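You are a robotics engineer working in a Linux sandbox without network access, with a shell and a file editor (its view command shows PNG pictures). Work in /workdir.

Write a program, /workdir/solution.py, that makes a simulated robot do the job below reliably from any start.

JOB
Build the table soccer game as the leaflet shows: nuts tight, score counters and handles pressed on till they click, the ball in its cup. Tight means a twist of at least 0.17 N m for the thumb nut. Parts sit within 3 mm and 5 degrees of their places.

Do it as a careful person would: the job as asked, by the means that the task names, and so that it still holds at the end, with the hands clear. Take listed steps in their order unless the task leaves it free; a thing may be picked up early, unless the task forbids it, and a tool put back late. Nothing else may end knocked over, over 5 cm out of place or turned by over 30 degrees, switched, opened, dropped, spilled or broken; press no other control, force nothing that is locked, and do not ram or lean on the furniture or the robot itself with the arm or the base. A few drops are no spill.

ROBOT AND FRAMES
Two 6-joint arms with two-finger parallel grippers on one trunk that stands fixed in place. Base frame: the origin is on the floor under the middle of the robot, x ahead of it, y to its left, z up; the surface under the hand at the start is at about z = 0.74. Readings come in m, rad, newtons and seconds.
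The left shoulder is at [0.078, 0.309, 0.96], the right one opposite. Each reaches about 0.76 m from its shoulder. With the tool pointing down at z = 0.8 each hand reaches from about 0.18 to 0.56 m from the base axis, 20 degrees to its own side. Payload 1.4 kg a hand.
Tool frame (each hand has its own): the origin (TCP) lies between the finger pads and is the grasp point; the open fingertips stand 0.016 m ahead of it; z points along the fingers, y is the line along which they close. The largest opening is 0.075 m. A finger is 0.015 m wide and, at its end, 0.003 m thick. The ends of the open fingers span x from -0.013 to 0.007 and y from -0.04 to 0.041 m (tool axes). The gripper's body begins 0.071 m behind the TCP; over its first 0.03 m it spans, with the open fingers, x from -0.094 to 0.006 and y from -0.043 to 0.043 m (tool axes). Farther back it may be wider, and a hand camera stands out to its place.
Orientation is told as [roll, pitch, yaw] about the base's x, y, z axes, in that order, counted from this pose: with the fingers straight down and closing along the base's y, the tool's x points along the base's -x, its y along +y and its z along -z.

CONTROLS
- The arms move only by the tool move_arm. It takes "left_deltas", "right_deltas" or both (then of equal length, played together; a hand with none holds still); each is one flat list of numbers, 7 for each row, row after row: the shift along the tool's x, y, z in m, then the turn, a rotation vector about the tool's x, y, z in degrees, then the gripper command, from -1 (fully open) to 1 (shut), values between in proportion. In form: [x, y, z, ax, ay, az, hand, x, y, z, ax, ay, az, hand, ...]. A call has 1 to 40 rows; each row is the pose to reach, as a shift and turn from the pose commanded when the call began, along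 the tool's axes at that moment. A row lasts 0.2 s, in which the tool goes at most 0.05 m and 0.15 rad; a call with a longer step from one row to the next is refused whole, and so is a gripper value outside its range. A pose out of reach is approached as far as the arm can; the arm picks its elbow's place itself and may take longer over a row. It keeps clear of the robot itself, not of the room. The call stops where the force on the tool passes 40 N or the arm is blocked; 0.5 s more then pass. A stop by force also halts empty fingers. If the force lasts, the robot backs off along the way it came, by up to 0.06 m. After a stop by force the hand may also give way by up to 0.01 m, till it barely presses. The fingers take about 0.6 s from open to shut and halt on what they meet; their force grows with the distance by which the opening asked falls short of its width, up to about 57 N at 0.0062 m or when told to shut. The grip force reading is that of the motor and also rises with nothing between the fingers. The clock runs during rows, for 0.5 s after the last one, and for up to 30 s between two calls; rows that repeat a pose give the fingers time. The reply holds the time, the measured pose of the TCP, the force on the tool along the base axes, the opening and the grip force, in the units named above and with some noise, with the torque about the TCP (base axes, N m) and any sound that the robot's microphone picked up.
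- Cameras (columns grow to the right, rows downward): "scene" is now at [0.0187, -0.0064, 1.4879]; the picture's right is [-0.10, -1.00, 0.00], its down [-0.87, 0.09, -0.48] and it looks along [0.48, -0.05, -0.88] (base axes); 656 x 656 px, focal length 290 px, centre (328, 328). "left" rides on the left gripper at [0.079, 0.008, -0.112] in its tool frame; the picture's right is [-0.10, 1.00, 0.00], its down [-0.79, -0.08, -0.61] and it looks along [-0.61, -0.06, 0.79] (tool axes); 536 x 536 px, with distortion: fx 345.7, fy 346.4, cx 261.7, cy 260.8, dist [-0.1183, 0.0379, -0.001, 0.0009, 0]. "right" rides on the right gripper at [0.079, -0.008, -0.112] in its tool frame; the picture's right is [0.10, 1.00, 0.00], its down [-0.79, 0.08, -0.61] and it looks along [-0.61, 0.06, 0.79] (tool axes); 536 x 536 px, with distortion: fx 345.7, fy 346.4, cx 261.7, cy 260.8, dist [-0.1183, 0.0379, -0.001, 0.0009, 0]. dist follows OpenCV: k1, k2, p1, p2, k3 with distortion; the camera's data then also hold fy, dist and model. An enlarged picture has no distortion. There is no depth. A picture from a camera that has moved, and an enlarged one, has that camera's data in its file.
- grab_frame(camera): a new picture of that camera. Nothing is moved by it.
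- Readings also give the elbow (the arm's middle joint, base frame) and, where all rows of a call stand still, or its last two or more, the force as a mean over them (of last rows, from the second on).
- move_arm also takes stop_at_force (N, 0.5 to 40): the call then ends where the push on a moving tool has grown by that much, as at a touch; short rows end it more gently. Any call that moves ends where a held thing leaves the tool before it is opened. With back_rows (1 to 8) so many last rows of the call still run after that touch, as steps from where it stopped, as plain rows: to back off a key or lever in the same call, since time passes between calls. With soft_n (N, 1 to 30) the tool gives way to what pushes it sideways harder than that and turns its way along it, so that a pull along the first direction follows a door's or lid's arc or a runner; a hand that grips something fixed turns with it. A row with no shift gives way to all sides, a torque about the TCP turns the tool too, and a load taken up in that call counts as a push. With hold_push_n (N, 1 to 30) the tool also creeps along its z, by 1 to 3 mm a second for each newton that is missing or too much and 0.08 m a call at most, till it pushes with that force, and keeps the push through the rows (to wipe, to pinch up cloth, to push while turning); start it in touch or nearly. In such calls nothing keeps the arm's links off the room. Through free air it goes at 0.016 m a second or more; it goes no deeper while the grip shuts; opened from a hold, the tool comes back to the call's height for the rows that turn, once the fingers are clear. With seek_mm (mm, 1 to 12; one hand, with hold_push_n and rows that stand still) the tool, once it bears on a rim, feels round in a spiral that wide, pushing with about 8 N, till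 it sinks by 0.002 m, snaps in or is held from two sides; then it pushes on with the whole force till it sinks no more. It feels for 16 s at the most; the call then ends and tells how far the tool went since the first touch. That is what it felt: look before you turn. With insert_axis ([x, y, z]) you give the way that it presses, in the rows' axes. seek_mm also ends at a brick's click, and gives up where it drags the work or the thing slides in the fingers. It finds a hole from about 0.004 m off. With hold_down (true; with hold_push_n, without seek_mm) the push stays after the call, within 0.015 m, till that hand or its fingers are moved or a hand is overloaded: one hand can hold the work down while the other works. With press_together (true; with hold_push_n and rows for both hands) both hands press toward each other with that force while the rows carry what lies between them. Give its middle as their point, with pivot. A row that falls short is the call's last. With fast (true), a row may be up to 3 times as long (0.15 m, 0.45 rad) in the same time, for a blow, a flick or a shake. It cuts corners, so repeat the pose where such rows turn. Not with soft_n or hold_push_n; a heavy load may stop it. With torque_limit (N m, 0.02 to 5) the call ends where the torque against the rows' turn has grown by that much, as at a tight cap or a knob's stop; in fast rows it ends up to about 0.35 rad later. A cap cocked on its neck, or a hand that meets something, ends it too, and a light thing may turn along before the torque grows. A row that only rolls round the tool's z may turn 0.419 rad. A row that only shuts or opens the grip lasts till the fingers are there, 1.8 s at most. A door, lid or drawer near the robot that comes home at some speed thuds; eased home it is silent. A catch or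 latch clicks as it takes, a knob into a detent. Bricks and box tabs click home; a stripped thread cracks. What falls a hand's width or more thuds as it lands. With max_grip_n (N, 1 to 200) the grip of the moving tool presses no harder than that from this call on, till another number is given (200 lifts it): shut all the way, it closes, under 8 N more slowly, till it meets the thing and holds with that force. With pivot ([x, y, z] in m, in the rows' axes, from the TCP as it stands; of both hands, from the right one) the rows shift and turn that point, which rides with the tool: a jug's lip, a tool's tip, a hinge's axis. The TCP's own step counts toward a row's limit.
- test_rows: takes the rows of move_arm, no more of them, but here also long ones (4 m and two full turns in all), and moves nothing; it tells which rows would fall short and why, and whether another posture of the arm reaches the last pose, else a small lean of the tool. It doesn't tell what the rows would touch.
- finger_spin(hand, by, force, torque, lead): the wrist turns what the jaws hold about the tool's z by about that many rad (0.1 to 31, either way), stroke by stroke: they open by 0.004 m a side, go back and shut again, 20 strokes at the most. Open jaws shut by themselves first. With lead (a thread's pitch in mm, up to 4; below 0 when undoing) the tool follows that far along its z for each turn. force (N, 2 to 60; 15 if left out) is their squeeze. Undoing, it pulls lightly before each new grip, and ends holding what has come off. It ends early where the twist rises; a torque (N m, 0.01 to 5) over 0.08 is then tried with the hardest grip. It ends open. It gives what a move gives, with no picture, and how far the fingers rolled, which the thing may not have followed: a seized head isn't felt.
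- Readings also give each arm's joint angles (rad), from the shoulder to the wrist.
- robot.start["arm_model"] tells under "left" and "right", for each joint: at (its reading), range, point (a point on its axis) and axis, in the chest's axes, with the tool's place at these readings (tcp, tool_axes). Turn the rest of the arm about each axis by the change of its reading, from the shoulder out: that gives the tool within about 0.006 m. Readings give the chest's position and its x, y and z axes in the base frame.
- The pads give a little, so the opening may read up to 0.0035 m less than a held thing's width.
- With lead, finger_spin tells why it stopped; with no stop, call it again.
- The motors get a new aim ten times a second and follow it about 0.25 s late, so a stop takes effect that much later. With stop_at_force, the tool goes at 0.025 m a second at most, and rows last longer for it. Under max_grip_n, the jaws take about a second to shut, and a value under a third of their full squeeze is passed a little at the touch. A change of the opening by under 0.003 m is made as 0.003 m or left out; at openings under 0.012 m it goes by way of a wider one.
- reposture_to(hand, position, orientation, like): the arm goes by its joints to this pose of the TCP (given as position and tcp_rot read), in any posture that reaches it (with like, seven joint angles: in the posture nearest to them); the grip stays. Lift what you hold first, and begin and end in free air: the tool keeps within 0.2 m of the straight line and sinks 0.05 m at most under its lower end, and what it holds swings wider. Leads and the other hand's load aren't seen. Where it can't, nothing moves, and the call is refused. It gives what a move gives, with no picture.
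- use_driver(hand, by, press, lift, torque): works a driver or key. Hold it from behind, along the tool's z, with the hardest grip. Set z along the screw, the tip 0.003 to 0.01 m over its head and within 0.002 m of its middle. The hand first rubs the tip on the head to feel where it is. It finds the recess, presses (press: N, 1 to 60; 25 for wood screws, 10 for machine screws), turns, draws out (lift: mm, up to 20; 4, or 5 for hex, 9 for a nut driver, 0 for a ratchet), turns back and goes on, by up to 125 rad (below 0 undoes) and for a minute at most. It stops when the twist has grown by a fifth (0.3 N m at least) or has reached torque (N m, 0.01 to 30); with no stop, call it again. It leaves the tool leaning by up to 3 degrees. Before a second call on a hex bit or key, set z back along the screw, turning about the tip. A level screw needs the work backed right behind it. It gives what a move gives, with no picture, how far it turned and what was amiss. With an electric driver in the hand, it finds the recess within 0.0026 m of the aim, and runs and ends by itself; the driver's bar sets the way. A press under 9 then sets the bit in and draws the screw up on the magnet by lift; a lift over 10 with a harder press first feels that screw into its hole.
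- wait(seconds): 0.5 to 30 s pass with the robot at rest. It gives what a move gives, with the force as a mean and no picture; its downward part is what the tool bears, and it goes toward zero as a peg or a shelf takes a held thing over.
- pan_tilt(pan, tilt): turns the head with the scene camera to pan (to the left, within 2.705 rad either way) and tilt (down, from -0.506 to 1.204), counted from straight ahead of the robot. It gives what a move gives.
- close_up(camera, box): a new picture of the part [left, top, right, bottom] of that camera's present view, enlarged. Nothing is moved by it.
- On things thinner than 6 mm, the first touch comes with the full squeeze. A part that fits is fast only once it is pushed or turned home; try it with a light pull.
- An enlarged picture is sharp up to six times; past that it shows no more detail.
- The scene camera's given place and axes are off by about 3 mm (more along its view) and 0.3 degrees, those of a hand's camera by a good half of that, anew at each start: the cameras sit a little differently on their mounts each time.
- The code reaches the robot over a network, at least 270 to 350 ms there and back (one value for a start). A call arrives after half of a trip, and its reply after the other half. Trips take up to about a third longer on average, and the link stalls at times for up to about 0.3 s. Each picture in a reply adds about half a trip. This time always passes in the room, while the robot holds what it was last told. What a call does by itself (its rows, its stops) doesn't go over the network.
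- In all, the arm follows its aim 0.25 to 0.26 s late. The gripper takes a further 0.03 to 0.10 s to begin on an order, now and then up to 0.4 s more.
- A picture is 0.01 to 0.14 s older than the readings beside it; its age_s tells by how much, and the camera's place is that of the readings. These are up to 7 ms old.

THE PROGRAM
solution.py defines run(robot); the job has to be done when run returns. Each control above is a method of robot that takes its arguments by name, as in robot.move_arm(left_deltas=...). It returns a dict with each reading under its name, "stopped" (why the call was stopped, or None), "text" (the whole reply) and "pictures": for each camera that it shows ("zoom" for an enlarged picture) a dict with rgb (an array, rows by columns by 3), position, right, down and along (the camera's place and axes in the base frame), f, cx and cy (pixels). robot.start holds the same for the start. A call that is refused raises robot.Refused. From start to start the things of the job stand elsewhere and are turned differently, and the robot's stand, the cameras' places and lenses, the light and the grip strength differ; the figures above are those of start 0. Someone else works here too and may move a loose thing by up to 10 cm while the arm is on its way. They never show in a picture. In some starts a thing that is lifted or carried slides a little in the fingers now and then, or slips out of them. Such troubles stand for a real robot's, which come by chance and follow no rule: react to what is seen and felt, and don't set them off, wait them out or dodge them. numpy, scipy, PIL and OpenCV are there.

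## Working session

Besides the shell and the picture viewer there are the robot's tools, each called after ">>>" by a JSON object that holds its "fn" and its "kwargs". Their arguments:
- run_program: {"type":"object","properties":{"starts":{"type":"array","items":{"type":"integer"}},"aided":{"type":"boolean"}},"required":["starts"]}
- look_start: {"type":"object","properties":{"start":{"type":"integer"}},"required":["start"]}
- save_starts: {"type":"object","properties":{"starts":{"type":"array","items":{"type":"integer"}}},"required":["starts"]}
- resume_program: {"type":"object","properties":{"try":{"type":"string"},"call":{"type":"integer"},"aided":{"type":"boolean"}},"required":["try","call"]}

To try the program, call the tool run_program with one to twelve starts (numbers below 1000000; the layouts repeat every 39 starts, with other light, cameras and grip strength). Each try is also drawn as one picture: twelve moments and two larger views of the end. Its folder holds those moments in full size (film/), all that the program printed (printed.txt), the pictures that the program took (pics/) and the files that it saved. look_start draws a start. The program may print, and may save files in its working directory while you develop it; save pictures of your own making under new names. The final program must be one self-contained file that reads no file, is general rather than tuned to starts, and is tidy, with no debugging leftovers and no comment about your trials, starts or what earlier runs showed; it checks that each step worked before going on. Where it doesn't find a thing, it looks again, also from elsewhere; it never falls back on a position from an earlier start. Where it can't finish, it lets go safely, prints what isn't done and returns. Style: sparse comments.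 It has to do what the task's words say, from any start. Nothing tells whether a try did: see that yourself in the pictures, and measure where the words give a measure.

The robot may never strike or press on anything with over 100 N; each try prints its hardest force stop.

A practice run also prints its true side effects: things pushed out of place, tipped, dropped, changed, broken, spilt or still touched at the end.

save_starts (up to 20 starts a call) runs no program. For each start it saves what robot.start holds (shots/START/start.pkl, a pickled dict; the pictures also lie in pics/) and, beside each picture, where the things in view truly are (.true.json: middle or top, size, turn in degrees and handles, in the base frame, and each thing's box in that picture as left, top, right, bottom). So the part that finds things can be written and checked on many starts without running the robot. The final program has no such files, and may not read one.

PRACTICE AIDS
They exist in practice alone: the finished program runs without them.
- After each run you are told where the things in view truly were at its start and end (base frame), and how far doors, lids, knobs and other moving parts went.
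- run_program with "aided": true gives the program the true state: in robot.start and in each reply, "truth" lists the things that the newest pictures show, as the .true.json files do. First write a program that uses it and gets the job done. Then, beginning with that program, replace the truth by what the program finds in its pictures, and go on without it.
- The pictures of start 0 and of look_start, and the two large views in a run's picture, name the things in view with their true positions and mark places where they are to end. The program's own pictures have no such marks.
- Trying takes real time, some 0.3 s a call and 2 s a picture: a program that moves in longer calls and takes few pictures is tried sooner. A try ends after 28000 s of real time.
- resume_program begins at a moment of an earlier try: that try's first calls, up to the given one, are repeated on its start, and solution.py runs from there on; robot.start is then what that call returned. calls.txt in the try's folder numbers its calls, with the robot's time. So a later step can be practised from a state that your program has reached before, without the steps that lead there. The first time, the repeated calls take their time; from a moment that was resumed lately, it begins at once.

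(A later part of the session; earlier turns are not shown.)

```bash
cd /workdir; cat src/i_plan.py
```

```text
# ---------------------------------------------------------------- choosing grips and stopovers

class Hop:
    """One carry: the hand, its pose on the thing, the openings at either end, and where the thing goes.

    stop counts among the stopovers and is negative at the end of the way; cost is that of the whole way.
    """

    def __init__(self, arm, grasp, width, openings, pose, stop, cost):
        self.arm, self.grasp, self.width, self.openings = arm, grasp, width, openings
        self.pose, self.stop, self.cost = pose, stop, cost


def tilt_of(T):
    return np.degrees(np.arccos(np.clip(-T[..., 2, 2], -1, 1)))


def efforts(arms, kind, poses):
    """For each pose of a thing, and each arm and grip in turn: how awkward that is, or inf."""
    costs = np.full((len(poses), len(arms), len(kind.grasps)), np.inf, np.float32)
    lowest = np.array([put(G, hand_at(round(width / MM) + 6).corners) for G, width in zip(kind.grasps, kind.widths)])
    attitudes, group = np.unique(np.round(poses[:, 2], 4) + 0.0, axis=0, return_inverse=True)
    for k, up in enumerate(attitudes):
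        askew = np.abs(kind.grasps[:, :3, 1] @ up[:3])
        usable = np.flatnonzero((askew < 0.3) & ((lowest @ up[:3]).min(1) + up[3] > TABLE + 1.2 * MM))
        rows = np.flatnonzero(group.ravel() == k)
        for part in np.array_split(rows, 1 + len(rows) * len(usable) // 30000):
            W = poses[part, None] @ kind.grasps[usable]
            for a, arm in enumerate(arms):
                slack = arm.slack(W)
                cost = kind.costs[usable] + 40 * askew[usable] ** 2 + (tilt_of(W) / 35) ** 2 + 1.2 * np.exp(-np.maximum(slack, 0) / 0.07)
                reached, spare = slack > 0.035, np.zeros(slack.shape)
                openings = np.broadcast_to(np.minimum(kind.widths[usable] + 0.016, OPEN), slack.shape)[reached]
                spare[reached] = np.minimum(*(arm.spacing(frame(Z * rise) @ W[reached], openings) for rise in (0, 0.03)))
                costs[part[:, None], a, usable] = np.where(spare > 0.002, cost + 10 * np.exp(-np.abs(spare) / 0.005), np.inf)
    return costs.reshape(len(poses), -1)


def widest(room, W, width):
    """The opening with which the hand fits round a thing here, and what the lack of space and earlier misses cost."""
    for margin, cost in ((16, 0), (10, 0.4), (6, 1)):
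        opening = min(round(width / MM) + margin, 75)
        clear = room.around(hand_at(opening), W)
        if clear > 1.5 * MM and room.over(hand_at(opening), W) > 1.5 * MM:
            return opening * MM, cost + 0.5 * (clear < 4 * MM) + 1.2 * room.missed(W)
    return None, np.inf


def route(arms, room, thing, ends, stops=None, there=None):
    """The first carry on the easiest way to one of the ends, or None.

    ends: poses and their costs. stops: poses to set it down in on the way, those it then lies in, and their costs.
    Costs are given for each pose, or for each pose and grip. there: the room at the ends, if it differs.
    """
    kind, count = thing.kind, len(ends[0])
    stops = stops or (np.zeros((0, 4, 4)), np.zeros((0, 4, 4)), np.zeros(0))
    start = thing.pose if thing.base else kind.settled(thing.pose)
    if not thing.base and kind is not CASE and room.over(kind.body, start) < min(room.around(kind.body, start) - 2 * MM, MM):
        return None
    places = np.r_[[start], stops[1]], np.r_[ends[0], stops[0]]
    take, give = costs = [efforts(arms, kind, poses) for poses in places]
    give.T[:, :count] += np.transpose(ends[1])
    give.T[:, count:] += np.transpose(stops[2])
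    finals, openings = places[1][:count, None] @ kind.grasps, {}
    for _ in range(1000):
        value = np.r_[np.zeros(count), np.full(len(stops[2]), np.inf)].astype(np.float32)
        for _ in range(5 if len(stops[2]) else 1):
            onward = give + value[:, None]
            total = take + onward.min(0) + 2
            value[count:] = total[1:].min(1)
        if np.isinf(total[0].min()):
            return None
        chain, at = [], 0
        while not chain or at > 0:
            grip = total[at].argmin()
            to = onward[:, grip].argmin()
            chain += [(0, at, grip), (1, to, grip)]
            at = to - count + 1
        worse = 0
        for key in chain:
            if key not in openings:
                side, node, grip = key
                g = grip % len(kind.grasps)
                W = places[side][node] @ kind.grasps[g]
                opening, extra = widest(side and there or room, W, kind.widths[g])
                alike = np.argwhere(np.abs(finals - W).max((2, 3)) < 1e-6) if side and node < count else [(node, g)]
                for (n, g), a in itertools.product(alike, range(len(arms))):
                    openings[side, n, a * len(kind.grasps) + g] = opening
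                    costs[side][n, a * len(kind.grasps) + g] += extra
                worse += extra
        if not worse:
            _, to, grip = chain[1]
            a, g = divmod(grip, len(kind.grasps))
            log("route", kind.name, len(chain) // 2, "hops", round(float(total[0].min()), 1), arms[a].side, len(openings), "checks", places[1][to][:2, 3] * 1000,
                "tilts", tilt_of(start @ kind.grasps[g]).round(), tilt_of(places[1][to] @ kind.grasps[g]).round())
            return Hop(arms[a], kind.grasps[g], kind.widths[g], [openings[key] for key in chain[:2]], places[1][to], to - count, total[0].min())


def free_spots(kind, taken):
    """Ways to set a thing down clear of the taken cells: as placed, as it then lies, and how cramped."""
    space, rng = distance_from(taken), np.random.default_rng(0)
    P = GROUND[48:190:6, 70:440:6].reshape(-1, 3)
    P = P[space[cells(P)] > 0.015]
    outline = kind.body.p[::max(len(kind.body.p) // 60, 1)]
    placed = np.array([flat(0, 0, rad(yaw), 0) @ poise for yaw in range(0, 360, 15) for poise in kind.poises])
    lying = np.array([shifted(kind.settled(T), -Z * TABLE) for T in placed])
    way, at = rng.integers(len(placed), size=20000), rng.integers(len(P), size=20000)
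    clear = space[cells(np.array([put(T, outline) for T in lying])[way] + P[at, None])].min(1)
    best = np.argsort(-np.minimum(clear, 0.04) - 0.025 * rng.random(len(clear)))[:160000 // len(kind.grasps)]
    best = best[clear[best] > 0.012]
    placed, lying = placed[way[best]], lying[way[best]]
    placed[:, :3, 3] += P[at[best]]
    lying[:, :3, 3] += P[at[best]]
    return placed, lying, np.maximum(0.04 - clear[best], 0) * 40 + 3 * norm(placed[:, 2, :3] - lying[:, 2, :3], axis=1)


def touching(point, way, attitudes):
    """The poses, with these attitudes, in which the tip of the shut fingers meets a face that looks against the way."""
    corners = box(-12, 2, -3, 3, 16, 16)[0] * MM @ np.transpose(attitudes, (0, 2, 1))
    depths = corners @ way
    deepest = depths.max(1, keepdims=True)
    weights = np.exp((depths - deepest) / 0.002)
    contact = np.sum(corners * weights[..., None], 1) / weights.sum(1, keepdims=True)
    poses = np.tile(np.eye(4), (len(attitudes), 1, 1))
    poses[:, :3, :3], poses[:, :3, 3] = attitudes, point - contact - way * (deepest - contact @ way[:, None])
    return poses


def leaning(toward, swings, tilts):
    """Attitudes of the tool that point down and toward a level direction, at every roll."""
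    return [turn(Z * swing) @ turn(np.cross(toward, Z) * tilt) @ turn(Z * roll) @ DOWN
            for tilt in rad(tilts) for swing in rad(swings) for roll in rad(range(0, 360, 15))]


def underside(poses, body):
    return (poses[..., 2, :3] @ body.corners.T).min(-1) + poses[..., 2, 3] - TABLE


def poke(arm, room, point, way):
    """The pose in which shut fingers can push hardest on a face that looks against the way, and how hard."""
    hand = hand_at(0)
    if abs(way[2]) > 0.5:
        attitudes = leaning(X, range(0, 360, 60), (1, 8, 15))
    else:
        attitudes = leaning(way, (-25, -12, 0, 12, 25), (42, 50, 58, 66, 75))
    poses = touching(point, way, attitudes)
    poses = poses[arm.handy(poses, 0.08) & (underside(poses, hand) > 0.02)]
    for force, T in sorted(((arm.strength(T, way), T) for T in poses), key=lambda offer: -offer[0] - 5 * (offer[1][:3, 2] @ way)):
        back = shifted(T, -0.02 * way)
        if arm.slack(back) > 0.05 and min(room.around(hand, shifted(T, -0.004 * way)), room.around(hand, back)) > 0.0025:
            return T, force
    return None, 0.0


def stroke(arms, room, centre):
    """The arm that can turn a nut farthest clockwise in one grip, and its poses about the nut's middle."""
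    best = 1, None, None
    for arm, tilt in itertools.product(arms, (0, -7, 7, -14, 14, 21, 28, 33)):
        grasp = grasps((0, 0, 0), Y, 24.6, 1.5, tilts=[tilt])[0][0]
        poses = np.array([frame(R=turn(-Z * a)) @ grasp for a in rad(range(0, 360, 6))])
        W = frame(centre) @ poses
        fine = arm.handy(W, 0.06) & arm.handy(frame(Z * 0.015) @ W, 0.02)
        if rad(6 * fine.sum() - 2 * abs(tilt)) > best[0]:
            fine[fine] = [room.around(hand_at(42), T) > 0.002 for T in W[fine]]
            order = np.roll(np.arange(len(fine)), -fine.argmin())
            for run in np.split(order, np.flatnonzero(~fine[order])):
                best = max(best, (rad(6 * len(run) - 2 * abs(tilt)), arm, poses[run[1:]]), key=lambda offer: offer[0])
    return best[1:]


def tow(arms, room, thing, fixed, taken):
    """A way to drag a thing under shut fingers to where it is easier to grip: the arm, its pose and the shift.

    The thing keeps off the fixed cells, and if it can off the taken ones.
    """
    kind, T, hand = thing.kind, thing.kind.settled(thing.pose), hand_at(0)
    shifts = np.array([turn(Z * a)[:, 0] * far for a in rad(range(0, 360, 12)) for far in np.arange(0.03, 0.22, 0.02)])
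    ends = np.array([shifted(T, d) for d in shifts])
    swept = cells(put(T, kind.body.p[::max(len(kind.body.p) // 80, 1)]) + np.linspace(0.15, 1, 12)[:, None, None, None] * shifts[:, None])
    clear = distance_from(taken)[swept].min(2)
    beyond = np.maximum(REACH[cells(ends[:, :3, 3])] - 0.52, 0)
    costs = np.minimum(efforts(arms, kind, ends).min(1), 5 if REACH[cells(T[:3, 3])] > 0.5 else 100) + 15 * beyond + 6 * norm(shifts, axis=1)
    costs += 50 * np.maximum(0.03 * min(1 + thing.doubts, 3) - clear[-1], 0) + 6 * np.mean(clear < 0.004, 0) + 100 * fixed[swept].any((0, 2))
    long = kind.body.high * np.eye(3)[kind.body.high.argmax()]
    middle = put(T, (kind.body.low + kind.body.high) / 2)
    middle[2] = put(T, kind.body.corners)[:, 2].max()
    offers = []
    for arm, share in itertools.product(arms, (0, -0.4, 0.4, -0.8, 0.8) if long.max() > 0.025 else (0,)):
        point = middle + T[:3, :3] @ long * share * [1, 1, 0]
        toward = -X if point[0] < 0.22 else unit((point - BASE[arm.side]) * [1, 1, 0])
        poses = touching(point + 0.002 * toward, -Z, leaning(toward, (-30, -15, 0, 15, 30), range(15, 68, 6)))
        for W in poses[arm.handy(poses, 0.03, 0) & arm.handy(frame(Z * 0.03) @ poses, -1, 0) & (underside(poses, hand) > middle[2] - TABLE - 0.003)]:
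            offers.append((1.5 * abs(share) + tilt_of(W) / 40 + 0.03 / arm.slack(W) + room.missed(W), arm, W))
    offers = (offer for offer in sorted(offers, key=lambda offer: offer[0]) if room.around(hand, offer[2]) > 0.004 < room.over(hand, offer[2]))
    best = 50, None
    for extra, arm, W in itertools.islice(offers, 60):
        for i in np.argsort(costs)[:40]:
            end = shifted(W, shifts[i])
            if costs[i] + extra < best[0] and arm.handy(end, 0.05, 0) and all(
                    room.around(hand, shifted(W, shifts[i] * t)) > 0.003 for t in (1, 0.75, 0.5, 0.25)) and room.over(hand, end) > 0.003:
                best = costs[i] + extra, (arm, W, shifts[i])
    return best[1]
```

```bash
cd /workdir; cat src/a_base.py src/c_parts.py src/c_types.py
```

```text
"""Builds the table soccer game with two arms, guided by the hand cameras."""
import contextlib
import functools
import itertools

import cv2
import numpy as np
from scipy.spatial.transform import Rotation

MM = 1e-3
TABLE = 0.74
X, Y, Z = np.eye(3)
DOWN = np.diag([-1.0, 1.0, -1.0])
norm = np.linalg.norm
rad = np.radians


# ---------------------------------------------------------------- frames

def turn(w):
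    return cv2.Rodrigues(np.asarray(w, float))[0]


def rotvec(R):
    return Rotation.from_matrix(R).as_rotvec()


def frame(p=(0, 0, 0), R=None):
    T = np.eye(4)
    T[:3, 3] = p
    if R is not None:
        T[:3, :3] = R
    return T


def flat(x, y, yaw, z=TABLE):
    return frame((x, y, z), turn(Z * yaw))


def inv(T):
    return frame(-T[:3, :3].T @ T[:3, 3], T[:3, :3].T)


def put(T, P):
    return np.asarray(P, float) @ T[:3, :3].T + T[:3, 3]


def shifted(T, d):
    return frame(T[:3, 3] + d, T[:3, :3])


def nudge(T, v):
    return T @ frame(v[:3], turn(v[3:]))


def gap(A, B):
    """The shift and turn, in A's axes, that lead from A to B."""
    D = inv(A) @ B
    return np.r_[D[:3, 3], rotvec(D[:3, :3])]


def yaw_of(T):
    return np.arctan2(T[1, 0], T[0, 0])


def wrap(a):
    return (a + np.pi) % (2 * np.pi) - np.pi


def unit(v):
    return v / np.maximum(norm(v, axis=-1, keepdims=True), 1e-12)


@functools.lru_cache(None)
def hand_at(width, camera=True):
    """Fingers, gripper body and camera in the tool's frame, at this opening."""
    solids = [box(-96, 6, -45, 45, -100, -62), box(-78, -10, -34, 34, -240, -100)]
    solids += [box(-10, 98, -24, 24, -134, -98)] * camera
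    for s in (1, -1):
        def ring(z, x0, x1, thick):
            inner, outer = s * width / 2, s * (width / 2 + thick)
            return [(x0, inner, z), (x1, inner, z), (x1, outer, z), (x0, outer, z)]
        solids += [[ring(16, -12, 2, 3), ring(-25, -52, 4, 16)],
                   [ring(-25, -52, 4, 16), ring(-48, -96, 5, 26), ring(-71, -96, 6, 26)]]
    return Body(solids, step=10)


def sphere(r, at, sides=16):
    return lathe([(r * np.sin(a), r * np.cos(a)) for a in np.linspace(-1.35, 1.35, sides // 2)], at, sides=sides)


def slotted_wall(span, slots, bottom, top):
    cuts = [-span] + [x + e * 3.8 for x in slots for e in (-1, 1)] + [span]
    return [box(-span, span, 83, 95, 0, bottom)] + [box(a, b, 83, 95, bottom, top) for a, b in zip(cuts[::2], cuts[1::2])]


def mirrored(solids, *axes):
    for axis in axes:
        solids = solids + [np.asarray(s) * (1 - 2 * np.eye(3)[axis]) for s in solids]
    return solids


FEET = 4
SLOTS = (-100, -34, 34, 100)
CUP = (-163.8, -68)
NETS = [(frame(np.array(at) * MM, np.transpose([Y, up, np.cross(Y, up)])), pitch)
        for at, up, pitch in (((0.4, 0, 20), -X, (5.8, 3.8)), ((15, 0, -0.3), Z, (6.5, 6.6)), ((12, 0, -0.3), -Z, (6.5, 6.6)))]
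MEN = {2: (-28, 28), 3: (-46, 0, 46)}


def case_body():
    z = 10.2
    solids = [box(-150, 150, -83, 83, 0, 10), lathe([(28, 12.8), (35.7, 12.8)], (*CUP, 0))]
    solids += mirrored(slotted_wall(150, SLOTS, 47, 54), 1)
    solids += mirrored([box(150, 172.5, -40, 40, 0, 10), box(172.5, 175.5, -40, 40, 0, 17.5)], 0)
    solids += mirrored([box(138, 150, 31, 83, 0, 54), lathe([(54, 3), (76.5, 3), (78, 2)], (132, 89, 0), sides=12),
                        lathe([(54, 2.3), (62, 1.5)], (144, 42, 0), sides=12)], 0, 1)
    marks = circle(7.9, (*CUP, 35.7))
    stripes = outline((132, 76.7, z), (-132, 76.7, z), (-132, -76.7, z), (132, -76.7, z), (132, 76.7, z))
    stripes += [((0, -76.7, z), (0, 76.7, z))] + circle(24.4, (0, 0, z), sides=48)
    for s in (1, -1):
        stripes += outline((s * 132, 39.5, z), (s * 99.9, 39.5, z), (s * 99.9, -39.5, z), (s * 132, -39.5, z))
        marks += [((s * 138, -83, z), (s * 138, 83, z)), ((-138, s * 83, z), (138, s * 83, z))]
    feet = box(-100, 100, -60, 60, 0, FEET)
    return Body([s + Z * FEET for s in solids] + [feet], marks + Z * FEET, stripes + Z * FEET)


def goal_body():
    solids = [box(12, 15, -27.2, 27.2, 0, 40), box(-15, 12, -27.2, 27.2, 37, 40), box(-15, -12, -27.2, 27.2, 30, 37)]
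    solids += mirrored([box(-15, 15, 27.2, 30, 0, 40), box(-2, 1.2, 30, 36, 0, 40)], 1)
    net = outline(*[(x, y, 40.2) for x, y in ((-9.6, 22.8), (9.6, 22.8), (9.6, -22.8), (-9.6, -22.8), (-9.6, 22.8))])
    return Body([s - [0, 0, 20] for s in solids], np.array(net) - [0, 0, 20], step=3)


def rod_solids(men):
    """The coloured solids and the others; the bare end points along y."""
    painted = [lathe([(-122, 4), (-113, 4)], axis=1, sides=12)]
    plain = [lathe([(-113, 3), (149.5, 3)], axis=1, sides=12)] + mirrored([lathe([(63, 6), (69, 6)], axis=1, sides=12)], 1)
    for y in MEN[men]:
        painted += [box(-4.9, 4.9, y - 7.3, y + 7.3, -11.7, 6.9), sphere(5, (0, y, 13), 10),
                    box(-3.7, 3.7, y - 5.6, y + 5.6, -35.6, -30)]
        plain += [box(-3.8, 3.8, y - 5.5, y + 5.5, -30, -11.7)]
    return painted, plain


def counter_solids():
    painted = [box(-6.9, 6.9, -49.9, 49.9, 0, 9.8)] + mirrored([box(-4.7, 4.7, 31.3, 35.4, 9.8, 24)], 1)
    beads = [lathe([(-3, 4.6), (-1.5, 5.9), (1.5, 5.9), (3, 4.6)], (0, 7.5 * i, 17.5), 1, 10) for i in range(-2, 3)]
    return painted + beads[::2], beads[1::2]


# ---------------------------------------------------------------- kinds of things

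CELL, CORNER, GRID = 0.0025, np.array([0.1, -0.7]), (300, 570)
CELLS = np.stack(np.meshgrid(*map(np.arange, GRID), indexing="ij"), -1) * CELL + CORNER
GROUND = np.dstack([CELLS, np.full(GRID, TABLE)])
HALF = {axis: turn(np.pi * v) for axis, v in zip("xyz", (X, Y, Z))}


TILTS = (-45, -35, -25, -15, -7, 0, 7, 15, 22, 28, 33, 37)


def grasps(point, across, width, bite=4.0, cost=0.0, down=-Z, tilts=TILTS):
    """Tool poses in a body's frame that pinch it at a point, leaning away from the camera by each tilt."""
    found = []
    for y, tilt in itertools.product((across, -across), rad(tilts)):
        R = np.transpose([np.cross(y, down), y, down]) @ turn(Y * tilt)
        tip = np.array([-5 - 7 * np.clip(tilt / 0.5, -1, 1), 0, 16])
        sink = bite - (7 - abs(tip[0] + 5)) * abs(np.sin(tilt))
        found.append((frame((np.array(point) + down * sink - R @ tip) * MM, R), width * MM, cost + 1.5 * (tilt > 0.6)))
    return found


def all_round(width, bite):
    return [g for a in range(0, 180, 15) for g in grasps((0, 0, 0), turn(Z * rad(a))[:, 0], width, bite, tilts=(*TILTS, 40))]


class Kind:
    """A body, its coloured patches, the ways it can lie and be gripped, and the turns that leave it the same."""

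    def __init__(self, name, body, patches, rests=((0, 0, 0),), twins=(), yaws=24, grips=(), squeeze=30, poises=((0, 0, 0),)):
        self.name, self.body, self.yaws, self.squeeze = name, body, yaws, squeeze
        self.patches = [(tint, body.solids if solids is None else [s * MM for s in solids]) for tint, solids in patches]
        self.tint = self.patches[0][0] if patches[0][1] is None else None
        self.paint = body if self.tint else Body(patches[0][1], step=100)
        mixes = [np.random.default_rng(0).dirichlet(np.full(s.size // 3, 6 / s.size), 200 // len(self.patches[0][1]))
                 @ s.reshape(-1, 3) for s in self.patches[0][1]]
        self.dots = np.concatenate(mixes)
        self.twins = [np.eye(4)] + [frame(R=R) for R in twins]
        self.rests, self.poises = ([frame(Z * -(body.corners @ turn(rad(w))[2]).min(), turn(rad(w))) for w in turns]
                                   for turns in (rests, poises))
        self.radius = norm(body.corners, axis=1).max()
        grips = [g for g in grips if hand_at(round(g[1] / MM) + 1).distance(put(inv(g[0]), body.p)).min() > 0]
        self.grasps, self.widths, self.costs = (np.array([g[i] for g in grips]) for i in range(3))

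    def settled(self, T):
        """The nearest pose in which it lies on the table."""
        rest = max((rest @ S for rest in self.rests for S in self.twins), key=lambda rest: rest[2, :3] @ T[2, :3])
        R = T[:3, :3] @ rest[:3, :3].T
        return flat(*T[:2, 3], np.arctan2(R[1, 0] - R[0, 1], R[0, 0] + R[1, 1])) @ rest

    def headings(self, rest):
        up = self.rests[rest][2, :3]
        repeats = sum(np.allclose(S[:3, :3] @ up, up) for S in self.twins)
        return np.arange(max(self.yaws // repeats, 1)) * 2 * np.pi / self.yaws

    @functools.lru_cache(600)
    def stencils(self, rest, yaw):
        """For each colour: its height, and weights that favour it on the body and not beside it."""
        T, half, result = flat(0, 0, yaw, 0) @ self.rests[rest], int(self.radius / CELL) + 5, []
        for tint, solids in self.patches:
            mask, solids = np.zeros((2 * half + 1,) * 2, np.uint8), [put(T, s.reshape(-1, 3)) for s in solids]
            for s in solids:
                cv2.fillConvexPoly(mask, cv2.convexHull(np.int32((s[:, 1::-1] / CELL + half) * 8)), 1, shift=3)
            band = cv2.dilate(mask, np.ones((7, 7))) - cv2.dilate(mask, np.ones((3, 3)))
            level = 0.75 * np.median([s[:, 2].max() for s in solids]) + 0.25 * min(s[:, 2].min() for s in solids)
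            result.append((tint, round(level / 0.005) * 0.005, np.float32(mask / mask.sum() - 0.8 * band / band.sum()) / len(self.patches)))
        return result


def rod_kind(team, men):
    painted, plain = rod_solids(men)
    grips = [g for y in MEN[men] for g in grasps((0, y, 0), X, 10, 4, abs(y - 10) / 100)]
    grips += [g for y in np.convolve(MEN[men], [0.5, 0.5], "valid") for down in (X, -X) for g in grasps((0, y, 0), Z, 6, 3.5, 0.5, down)]
    return Kind(f"{team.__name__} {'attack' if men == 3 else 'defense'} rod", Body(painted + plain),
                [(team, painted)], [(0, 86, 0), (0, -86, 0), (0, 0, 0)], yaws=120, grips=grips)


def counter_kind(team):
    painted, plain = counter_solids()
    grips = grasps((0, 0, 6), X, 13.8, 3.5)
    grips += [g for y in (-33, 0, 33) for g in grasps((0, y, 11.8), Z, 23.7, 4, abs(y) / 100, X)]
    for T, width, cost in grasps((0, 0, 0), Y, 70.8, 0, 1.5, X, (-45, -38, -30, 30, 38, 45)):
        tips = put(T, np.array([(-12, 0, 16), (2, 0, 16)]) * MM)
        if T[2, 2] < 0:
            grips.append((shifted(T, [5.3 * MM - tips[:, 0].max(), 0, 11.8 * MM - tips[:, 2].min()]), width, cost))
    body = Body(painted + plain, [e for y in (42, -42) for z in (-0.1, 9.9) for e in circle(3.1, (0, y, z))], step=3)
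    return Kind(f"{team.__name__} score counter", body, [(team, painted)], [(0, 90, 0), (0, 0, 0)], [HALF["z"]], 48, grips, 50,
                [(0, lean, 0) for lean in (0, 90, 12, 20, 27)])


def goal_kind():
    """Besides the grip that sets it in, it has some on its side walls, clear of the flanges, that can right it."""
    grips = grasps((0, 0, 12), X, 30, 6)
    for side, lean in itertools.product((1, -1), rad(range(0, 181, 15))):
        for T, width, cost in grasps((0, 0, 0), Y, 60, 0, 1.5, -turn(Y * lean * side)[:, 2], [0]):
            tips = put(T, np.array([(-12, 0, 16), (2, 0, 16)]) * MM)
            grips.append((shifted(T, [side * (3.5 * MM - (side * tips[:, 0]).min()), 0, 0.003 * np.cos(lean) - tips[:, 2].mean()]), width, cost))
    rests = [(0, 0, 0), (0, 90, 0), (0, -90, 0), (180, 0, 0)]
    return Kind("goal", goal_body(), [(white, None)], rests, grips=grips, squeeze=20, poises=rests[:1] + rests[:3])


def rack_kinds():
    walls = mirrored(slotted_wall(90, RACKED, 42, 49), 1) + mirrored([box(31, 40, -83, 83, 0, 7)], 0)
    rods = [[[s + [x, 0, 45] for s in group] for group in rod_solids(men)] for x, men in zip(RACKED, (3, 2, 2, 3))]
    full = Body(walls + [s for rod in rods for group in rod for s in group], step=5)
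    patches = [(blue, rods[0][0] + rods[1][0]), (red, rods[2][0] + rods[3][0])]
    return Kind("rack", Body(walls), patches), Kind("rack", full, patches, yaws=60)


RACKED = (-67.5, -22.5, 22.5, 67.5)
SPUN = [turn(Z * rad(a)) for a in range(15, 360, 15)]
RACK, FULL_RACK = rack_kinds()
PITCH = [box(-98, 98, -42, 42, 14.1, 14.4)] + mirrored([box(-138, 138, 42, 83, 14.1, 14.4)], 1)
CASE = Kind("case", case_body(), [(green, PITCH), (red, [box(-132, -100, -39, 39, 13, 14)]),
                                  (blue, [box(100, 132, -39, 39, 13, 14)])], yaws=60, squeeze=57,
            grips=[g for x, y, z in itertools.product((-67, 0, 67), (-89, 89), (34, 52))
                   for g in grasps((x, y, z), Y, 15, 8, abs(x) / 200 + (z - 34) / 30, tilts=TILTS[2:-3])])
GOAL = goal_kind()
RODS = [rod_kind(blue, 3), rod_kind(blue, 2), rod_kind(red, 2), rod_kind(red, 3)]
RAIL = Kind("side rail", Body([box(-150, 150, -9, 9, -6, 6)],
                              [e for x in (132, -132) for z in (6.05, -6.05) for e in circle(3.7, (x, 0, z))]),
            [(brown, None)], twins=HALF.values(), yaws=90, squeeze=57,
            grips=[(G, width, (x / 130) ** 2 + 1.5 * (x * G[0, 0] < 40))
                   for x in (-100, -68, -34, 0, 34, 68, 100) for G, width, _ in grasps((x, 0, 0), Y, 18, 4)])
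NUT = Kind("thumb nut", Body([lathe([(-6, 11.6), (-5, 12.3), (4.5, 12.3), (6, 11)], sides=24)],
                             circle(3.35, (0, 0, 6.05)) + circle(3.35, (0, 0, -6.05)), step=2),
           [(dark, None)], twins=SPUN, yaws=1, grips=all_round(24.6, 3.5))
RING = Kind("ring", Body([lathe([(-5, 16.5), (5, 16.5)], sides=24)], circle(8, (0, 0, 5.05)), step=2), [(dark, None)], yaws=1)
HANDLE = Kind("handle", Body([lathe([(-31, 8.6), (-27.7, 10.84), (27.7, 10.84), (31, 8.6)], axis=1, sides=8)],
                             circle(3.1, (0, -31.05, 0), 1), step=2),
              [(dark, None)], squeeze=57, grips=grasps((0, 0, 0), X, 20, 7) + grasps((0, 0, 0), Y, 62, 7, 0.6))
COUNTERS = [counter_kind(red), counter_kind(blue)]
BALL = Kind("ball", Body([sphere(11.1, (0, 0, 0), 24)], step=2), [(orange, None)], twins=SPUN, yaws=1,
            grips=all_round(22, 4.5), squeeze=15)
LOOSE = {GOAL: 2, RAIL: 2, HANDLE: 4, NUT: 4, RING: 1, BALL: 1, COUNTERS[0]: 1, COUNTERS[1]: 1}
```

```bash
cd /workdir; cat src/e_arm.py
```

```text
# ---------------------------------------------------------------- moving an arm

STIFFNESS = np.array([80.0, 80.0, 80.0, 10.0, 10.0, 10.0])
FRICTION = rad([[0.28, 0.6, 0.55, 0.3, 0.3, 0.3], [-0.28, -0.9, -0.6, -0.4, -0.3, -0.3]])
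SAG = rad([0, 0.05, 0.05, 0.38, 0.38, 0.38])
FLEX = 0.066
USUAL = np.r_[np.zeros(13), rad(-0.85), -0.002, -0.002]
RUN_UP = rad([0.7, 1.0, 1.0, 1.0, 1.0, 1.0])
OPEN = 0.075
TIGHT = 0.28
PAD = np.array([-0.005, 0, 0.012])
LIMB = Body([box(-45, 300, -50, 50, -50, 80)], step=100)


class Trouble(Exception):
    pass


def divided(aims, limit):
    """The arms' commands, with more put in wherever a row would be longer than the limit allows."""
    paths, counts = {arm: [arm.aim, *path] for arm, path in aims.items()}, 1
    for arm, path in paths.items():
        poses = [links(arm.side, q)[2] for q in path]
        steps = np.array([gap(a, b) for a, b in zip(poses, poses[1:])]).reshape(-1, 2, 3)
        counts = np.maximum(counts, np.ceil((norm(steps, axis=2) / limit).max(1)).astype(int))
    return {arm: [q for a, b, n in zip(path, path[1:], counts) for q in np.linspace(a, b, n + 1)[1:]] for arm, path in paths.items()}


def drive(aims, **options):
    """Plays joint commands on one or both arms. False if the move was cut short."""
    aims = divided(aims, np.array([0.047, 0.14]) * (3 if options.get("fast") else 1))
    for i in range(0, len(next(iter(aims.values()))), 40):
        rows = {arm.side + "_deltas": arm.rows(path[i:i + 40]) for arm, path in aims.items()}
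        robot = next(iter(aims)).robot
        try:
            reply = robot.move_arm(**rows, **options)
        except robot.Refused as refusal:
            raise Trouble(f"a move was refused: {refusal}")
        short = "out of reach" in reply["text"]
        for arm, path in aims.items():
            arm.read(reply)
            arm.aim = path[i:i + 40][-1]
            if reply["stopped"] or short:
                arm.aim, arm.exact = arm.q, False
        if reply["stopped"] or short:
            return False
    return True


def camera_pose(picture):
    u, _, v = np.linalg.svd(np.array([picture["right"], picture["down"], picture["along"]]).T)
    return frame(picture["position"], u @ v)


class Arm:
    """One arm. Poses are true ones; q holds joint readings, and aim the joint angles last commanded.

    errors: six joint offsets, the camera's shift and turn, the base's tilt and height, the wrist's offset.
    """

    def __init__(self, robot, side):
        self.robot, self.side = robot, side
        self.errors = USUAL
        self.friction = FRICTION.copy()
        self.opening, self.shade, self.clicks = OPEN, WOOD, 0
        self.lens = robot.start["pictures"][side]
        self.read(robot.start)
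        self.aim, self.exact = self.q, False
        self.mount = inv(links(side, self.q)[2]) @ camera_pose(self.lens)

    def read(self, reply):
        R = Rotation.from_euler("xyz", reply[self.side + "_tcp_rot"]).as_matrix() @ DOWN
        self.q = joints(self.side, frame(reply[self.side + "_position"], R))
        self.width = reply[self.side + "_grip_width"]
        self.reply = reply
        self.clicks += any(sound in str(reply.get("heard")) for sound in ("snap", "click"))

    def bend(self, q):
        return self.errors[:6] + SAG * weight_torques(*links(self.side, q))

    @property
    def footing(self):
        return frame(BASE[self.side] + Z * self.errors[14], turn([*self.errors[12:14], 0])) @ frame(-BASE[self.side])

    def pose_at(self, q):
        axes, _, T = links(self.side, q + self.bend(q))
        return self.footing @ shifted(T, axes[4] * self.errors[15])

    def reading_for(self, T):
        T = inv(self.footing) @ T
        axes = links(self.side, joints(self.side, T))[0]
        q = joints(self.side, shifted(T, -axes[4] * self.errors[15]))
        return q - self.bend(q - self.errors[:6])

    def slack(self, T):
        """How far the nearest joint stays from its limit, in rad."""
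        q = joints(self.side, inv(self.footing) @ T)
        straight = q[..., 2] - BEND - max(self.errors[2], 0)
        q = q - self.errors[:6]
        room = np.minimum(q - LOW, HIGH - q)
        room[..., 2] = np.minimum(0.4 * (straight - 0.4), HIGH[2] - q[..., 2])
        return room.min(-1)

    def spacing(self, T, opening=OPEN):
        """How far the hand stays from the arm's own mount, as the robot reckons it, up to 0.05 m."""
        opening, result = np.broadcast_to(opening, T.shape[:-2]), np.full(T.shape[:-2], 0.05)
        near = T[..., 0, 3] < 0.4
        if near.any():
            result[near] = spacing(self.side, joints(self.side, inv(self.footing) @ T[near]) - self.errors[:6], opening[near])
        return np.minimum(result, 0.05)

    def handy(self, T, slack, opening=OPEN):
        return (self.slack(T) > slack) & (self.spacing(T, opening) > 0.012)

    @property
    def pose(self):
        return self.pose_at(self.q)

    @property
    def strained(self):
        """The pose while it presses: the links then give, too."""
        return self.pose_at(self.q - FLEX * (self.aim - self.q))

    @property
    def eye(self):
        return nudge(self.mount, self.errors[6:12])

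    @property
    def hand(self):
        return hand_at(round(self.width / MM))

    def paced(self, path, pace=1.0):
        """Rows along a joint path that start and end gently."""
        path = [q for a, b in zip(path, path[1:]) for q in np.linspace(a, b, int(np.abs(b - a).max() / 0.2) + 1, False)] + [path[-1]]
        poses = [links(self.side, q)[2] for q in path]
        steps = np.array([gap(a, b) for a, b in zip(poses, poses[1:])])
        cost = np.max([norm(steps[:, :3], axis=1) / 0.04, norm(steps[:, 3:], axis=1) / 0.115,
                       np.abs(np.diff(path, axis=0)).max(1) / 0.16], 0)
        s = np.r_[0, np.cumsum(cost / pace + 1e-9)]
        for n in itertools.count(2):
            speed = np.minimum(1, np.minimum(np.arange(1, n + 1) * 0.45, (np.arange(n, 0, -1) - 0.55) * 0.4))
            if speed.sum() >= s[-1]:
                at = np.cumsum(speed) * s[-1] / speed.sum()
                return list(np.array([np.interp(at, s, joint) for joint in np.transpose(path)]).T)

    def line(self, A, B, pace=1.0):
        step = np.r_[B[:3, 3] - A[:3, 3], rotvec(A[:3, :3].T @ B[:3, :3])]
        n = 2 + int(norm(step[:3]) / 0.02 + norm(step[3:]) / 0.1)
        return self.paced([self.reading_for(frame(A[:3, 3] + t * step[:3], A[:3, :3] @ turn(t * step[3:])))
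                           for t in np.linspace(0, 1, n)], pace)

    def leading(self, path):
        """Commands that run ahead of a path by what friction holds each joint back."""
        last, ahead, aims = self.q, np.clip(self.aim - self.q, *self.friction[::-1] * 1.3), []
        for q in path:
            moving = np.abs(q - last) > rad(0.04)
            ahead = np.where(moving, np.where(q > last, *self.friction), ahead)
            last = np.where(moving, q, last)
            aims.append(last + ahead)
        return aims

    def rows(self, aims):
        start = links(self.side, self.aim)[2]
        steps = np.array([gap(start, links(self.side, q)[2]) for q in aims])
        grip = np.full(len(aims), np.clip(1 - 2 * self.opening / OPEN, -1, 1))
        return np.c_[steps[:, :3], np.degrees(steps[:, 3:]), grip].ravel().tolist()

    def send(self, aims, **options):
        return drive({self: aims}, **options)

    def anchor(self):
        """Makes the commanded pose known again after a move that was cut short."""
        T = links(self.side, self.q)[2]
        try:
            reply = self.robot.reposture_to(
                hand=self.side, position=T[:3, 3].tolist(), like=self.reply[self.side + "_joint angles"],
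                orientation=Rotation.from_matrix(T[:3, :3] @ DOWN).as_euler("xyz").tolist())
        except self.robot.Refused:
            return
        self.aim, self.exact = self.q, True
        self.read(reply)

    def effort(self, q, force):
        """How far the commands must lie beyond a posture for the fingertips to exert this force."""
        axes, at, T = links(self.side, q + self.bend(q))
        return np.sum(np.cross(put(T, PAD) - at, force) * axes, 1) / STIFFNESS

    def strength(self, T, way):
        """The hardest push along a way whose commands stay within what the arm accepts."""
        q = self.reading_for(T)
        start, effort = links(self.side, q)[2], self.effort(q, way)
        lag = gap(start, links(self.side, q + effort)[2])
        for force in min(0.096 / norm(lag[:3]), 0.38 / norm(lag[3:]), 40) * np.array([1, 0.85, 0.7, 0.5]):
            aim = q + effort * force
            if min((aim - LOW).min(), (HIGH - aim).min(), aim[2] - BEND - 0.1) > 0.02 and spacing(self.side, aim[None], OPEN) > 0.01:
                return force
        return 0.0

    def follow(self, path, rest=1, free=True, **options):
        before = ([self.q] * 3 + path)[-4]
        aims = self.leading(path)
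        done = self.send(aims + aims[-1:] * rest, **options)
        if done and free and rest:
            slid = path[-1] - before
            for way, sign in enumerate((1, -1)):
                seen = (sign * slid > rad(0.15)) & (sign * slid < rad(2.5))
                lag = FRICTION[way] + np.clip(self.aim - self.q - FRICTION[way], -rad(0.6), rad(0.6))
                self.friction[way] += 0.3 * seen * (lag - self.friction[way])
        return done

    def ramp(self, aim, rows=3, **options):
        """Shifts the commands evenly, in at least so many rows."""
        rows = max(rows, int(np.abs(aim - self.aim).max() / 0.04) + 1)
        return self.send(list(np.linspace(self.aim, aim, rows + 1)[1:]), **options)

    def relax(self):
        self.ramp(self.q, 2)

    def glide(self, T, pace=1.0, **options):
        return self.follow(self.line(self.pose, T, pace), **options)

    def peck(self, T, way, depth=0.0, back=0.009):
        """Draws back and comes up to a pose along a line, and on by a depth. Every joint comes from the
        same side each time, so that friction repeats itself."""
        steps = np.r_[np.linspace(-back, -0.002, 6), np.arange(-0.0005, depth, 0.0015), depth]
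        path = np.array([self.reading_for(shifted(T, way * s)) for s in steps])
        run = path[5] - path[0]
        extra = np.where(run < -rad(0.1), -1, 1) * np.maximum(RUN_UP - np.abs(run), 0)
        path -= np.outer(np.clip(1 - np.arange(len(path)) / 5, 0, 1) ** 1.3, extra)
        clear = self.pose
        clear = shifted(clear, way * min((T[:3, 3] - clear[:3, 3]) @ way - back, 0))
        lead_in = self.paced([self.q, self.reading_for(clear), path[0]], 0.3)
        return self.follow(lead_in + list(path), 2, free=False)

    def grip(self, opening, **options):
        self.opening = opening
        return self.send([self.aim], **options)

    def shut(self, **options):
        """Closes the fingers, and waits till they stand still."""
        self.opening = 0
        self.send([(self.aim + self.q) / 2], **options)
        for _ in range(4):
            before = self.width
            self.send([self.aim])
            if before - self.width < MM:
                return

    def holding(self):
        self.shut()
        return self.width > 0.002

    def bear(self, path, force):
        """Commands that follow a path while the fingertips exert a force."""
        return [aim + self.effort(q, force) for aim, q in zip(self.leading(path), path)]

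    def twist(self, path, push, lags):
        """Grips a nut, turns it along a path and lets go. Gives the twist that a firm try met, and whether the grip slipped.

        A nut that runs freely is turned on with a light grip, which gives way before the work would turn.
        """
        self.shut(max_grip_n=57)
        width, twist, held = self.width, 0.0, 0.02 < self.width < 0.028
        for at in range(2, 10 * held, 2):
            aims = self.bear(path[at - 1:at + 1], push)
            held = self.send(aims + aims[-1:] * 2) and self.width > width - 0.002
            lag = np.degrees(self.q - self.aim)[5]
            twist = held * rad(lag - min(np.median(lags), 1.2)) * STIFFNESS[5]
            log("    try", at, "lag %.2f twist %.2f width %.1f" % (lag, twist, self.width * 1000), self.reply[self.side + "_grasp_force"], self.reply[self.side + "_ft_torque"])
            if held and twist < 0.1:
                lags.append(lag)
                self.send(self.bear(self.paced(path[at:], 1.6), push), fast=True, max_grip_n=18, torque_limit=0.4)
                log("    run lag %.2f width %.1f" % (np.degrees(self.q - self.aim)[5], self.width * 1000), self.reply[self.side + "_grasp_force"], self.reply[self.side + "_ft_torque"])
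            if not 0.1 <= twist <= TIGHT:
                break
        self.relax()
        self.grip(0.042)
        if not self.exact:
            self.anchor()
        return twist, not held

    def lifted(self, T, rise):
        """This pose raised, and drawn in or pushed out as far as the arm's reach and its column demand."""
        T = shifted(T, Z * rise)
        for _ in range(25):
            q, outward = self.reading_for(T), unit((put(T, -HAND) - BASE[self.side]) * [1, 1, 0])
            if self.spacing(T, max(self.opening, self.width)) < 0.007:
                T = shifted(T, (outward + X) * 0.002)
            elif q[2] - BEND < 0.42 or q[3] > HIGH[3] - 0.02:
                T = shifted(T, outward * -0.004)
            else:
                break
        return T

    def shaft(self, low, high):
        """The postures on the way up from one pose to another."""
        rises = np.arange(0.02, high[2, 3] - low[2, 3] - 0.01, 0.02)
        return [self.reading_for(T) for T in (low, *(self.lifted(low, rise) for rise in rises), high)]

    def bulk(self):
        """The bodies that make up this arm where it stands."""
        axes, at, T = links(self.side, self.q + self.bend(self.q))
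        limbs = [frame(a, np.transpose([unit(b - a), axes[1], np.cross(unit(b - a), axes[1])]))
                 for a, b in (at[1:3], at[2:4])]
        return [(self.hand, T, 8 * MM)] + [(LIMB, L, 8 * MM) for L in limbs]

    def snap(self, points=None, margin=12):
        """An enlarged picture that takes in these points, or the whole view."""
        lens, size = self.lens, len(self.lens["rgb"])
        middle, half = np.full(2, size / 2), size / 2
        if points is not None:
            q = put(inv(self.pose @ self.eye), points)
            xy = np.clip(q[:, :2] / np.maximum(q[:, 2:], 0.01), -1, 1)
            r2 = np.sum(xy ** 2, 1, keepdims=True)
            uv = xy * (1 + lens["dist"][0] * r2 + lens["dist"][1] * r2 ** 2) * lens["f"] + [lens["cx"], lens["cy"]]
            low, high = np.clip(uv.min(0) - margin, 0, size), np.clip(uv.max(0) + margin, 0, size)
            half = max((high - low).max() / 2, size / 10)
            middle = np.clip((low + high) / 2, half, size - half)
        box = np.clip(np.r_[middle - half, middle + half], 0, size).round().tolist()
        picture = self.robot.close_up(camera=self.side, box=box)["pictures"]["zoom"]
        self.q = joints(self.side, camera_pose(picture) @ inv(self.mount))
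        return picture

    def viewpoints(self, target, distance, slants=(0, 15, 30, 45, 55), yaws=range(-180, 180, 15)):
        """Tool poses from which the camera sees a point clear of the fingers, the handiest first."""
        ray = np.array([-np.sin(rad(18)), 0, np.cos(rad(18))])
        R = np.array([turn(Z * rad(yaw)) @ turn(Y * rad(18 - slant)) @ DOWN for slant in slants for yaw in yaws])
        T = np.tile(np.eye(4), (len(R), 1, 1))
        T[:, :3, :3], T[:, :3, 3] = R, target - R @ (ray * distance + self.mount[:3, 3])
        cost = norm((joints(self.side, T) - self.q) * [1.5, 1, 1, 1, 1, 1], axis=1)
        cost += np.repeat(slants, len(yaws)) / 25
        T = T[np.argsort(cost)]
        return T[self.handy(T, 0.08)]
```

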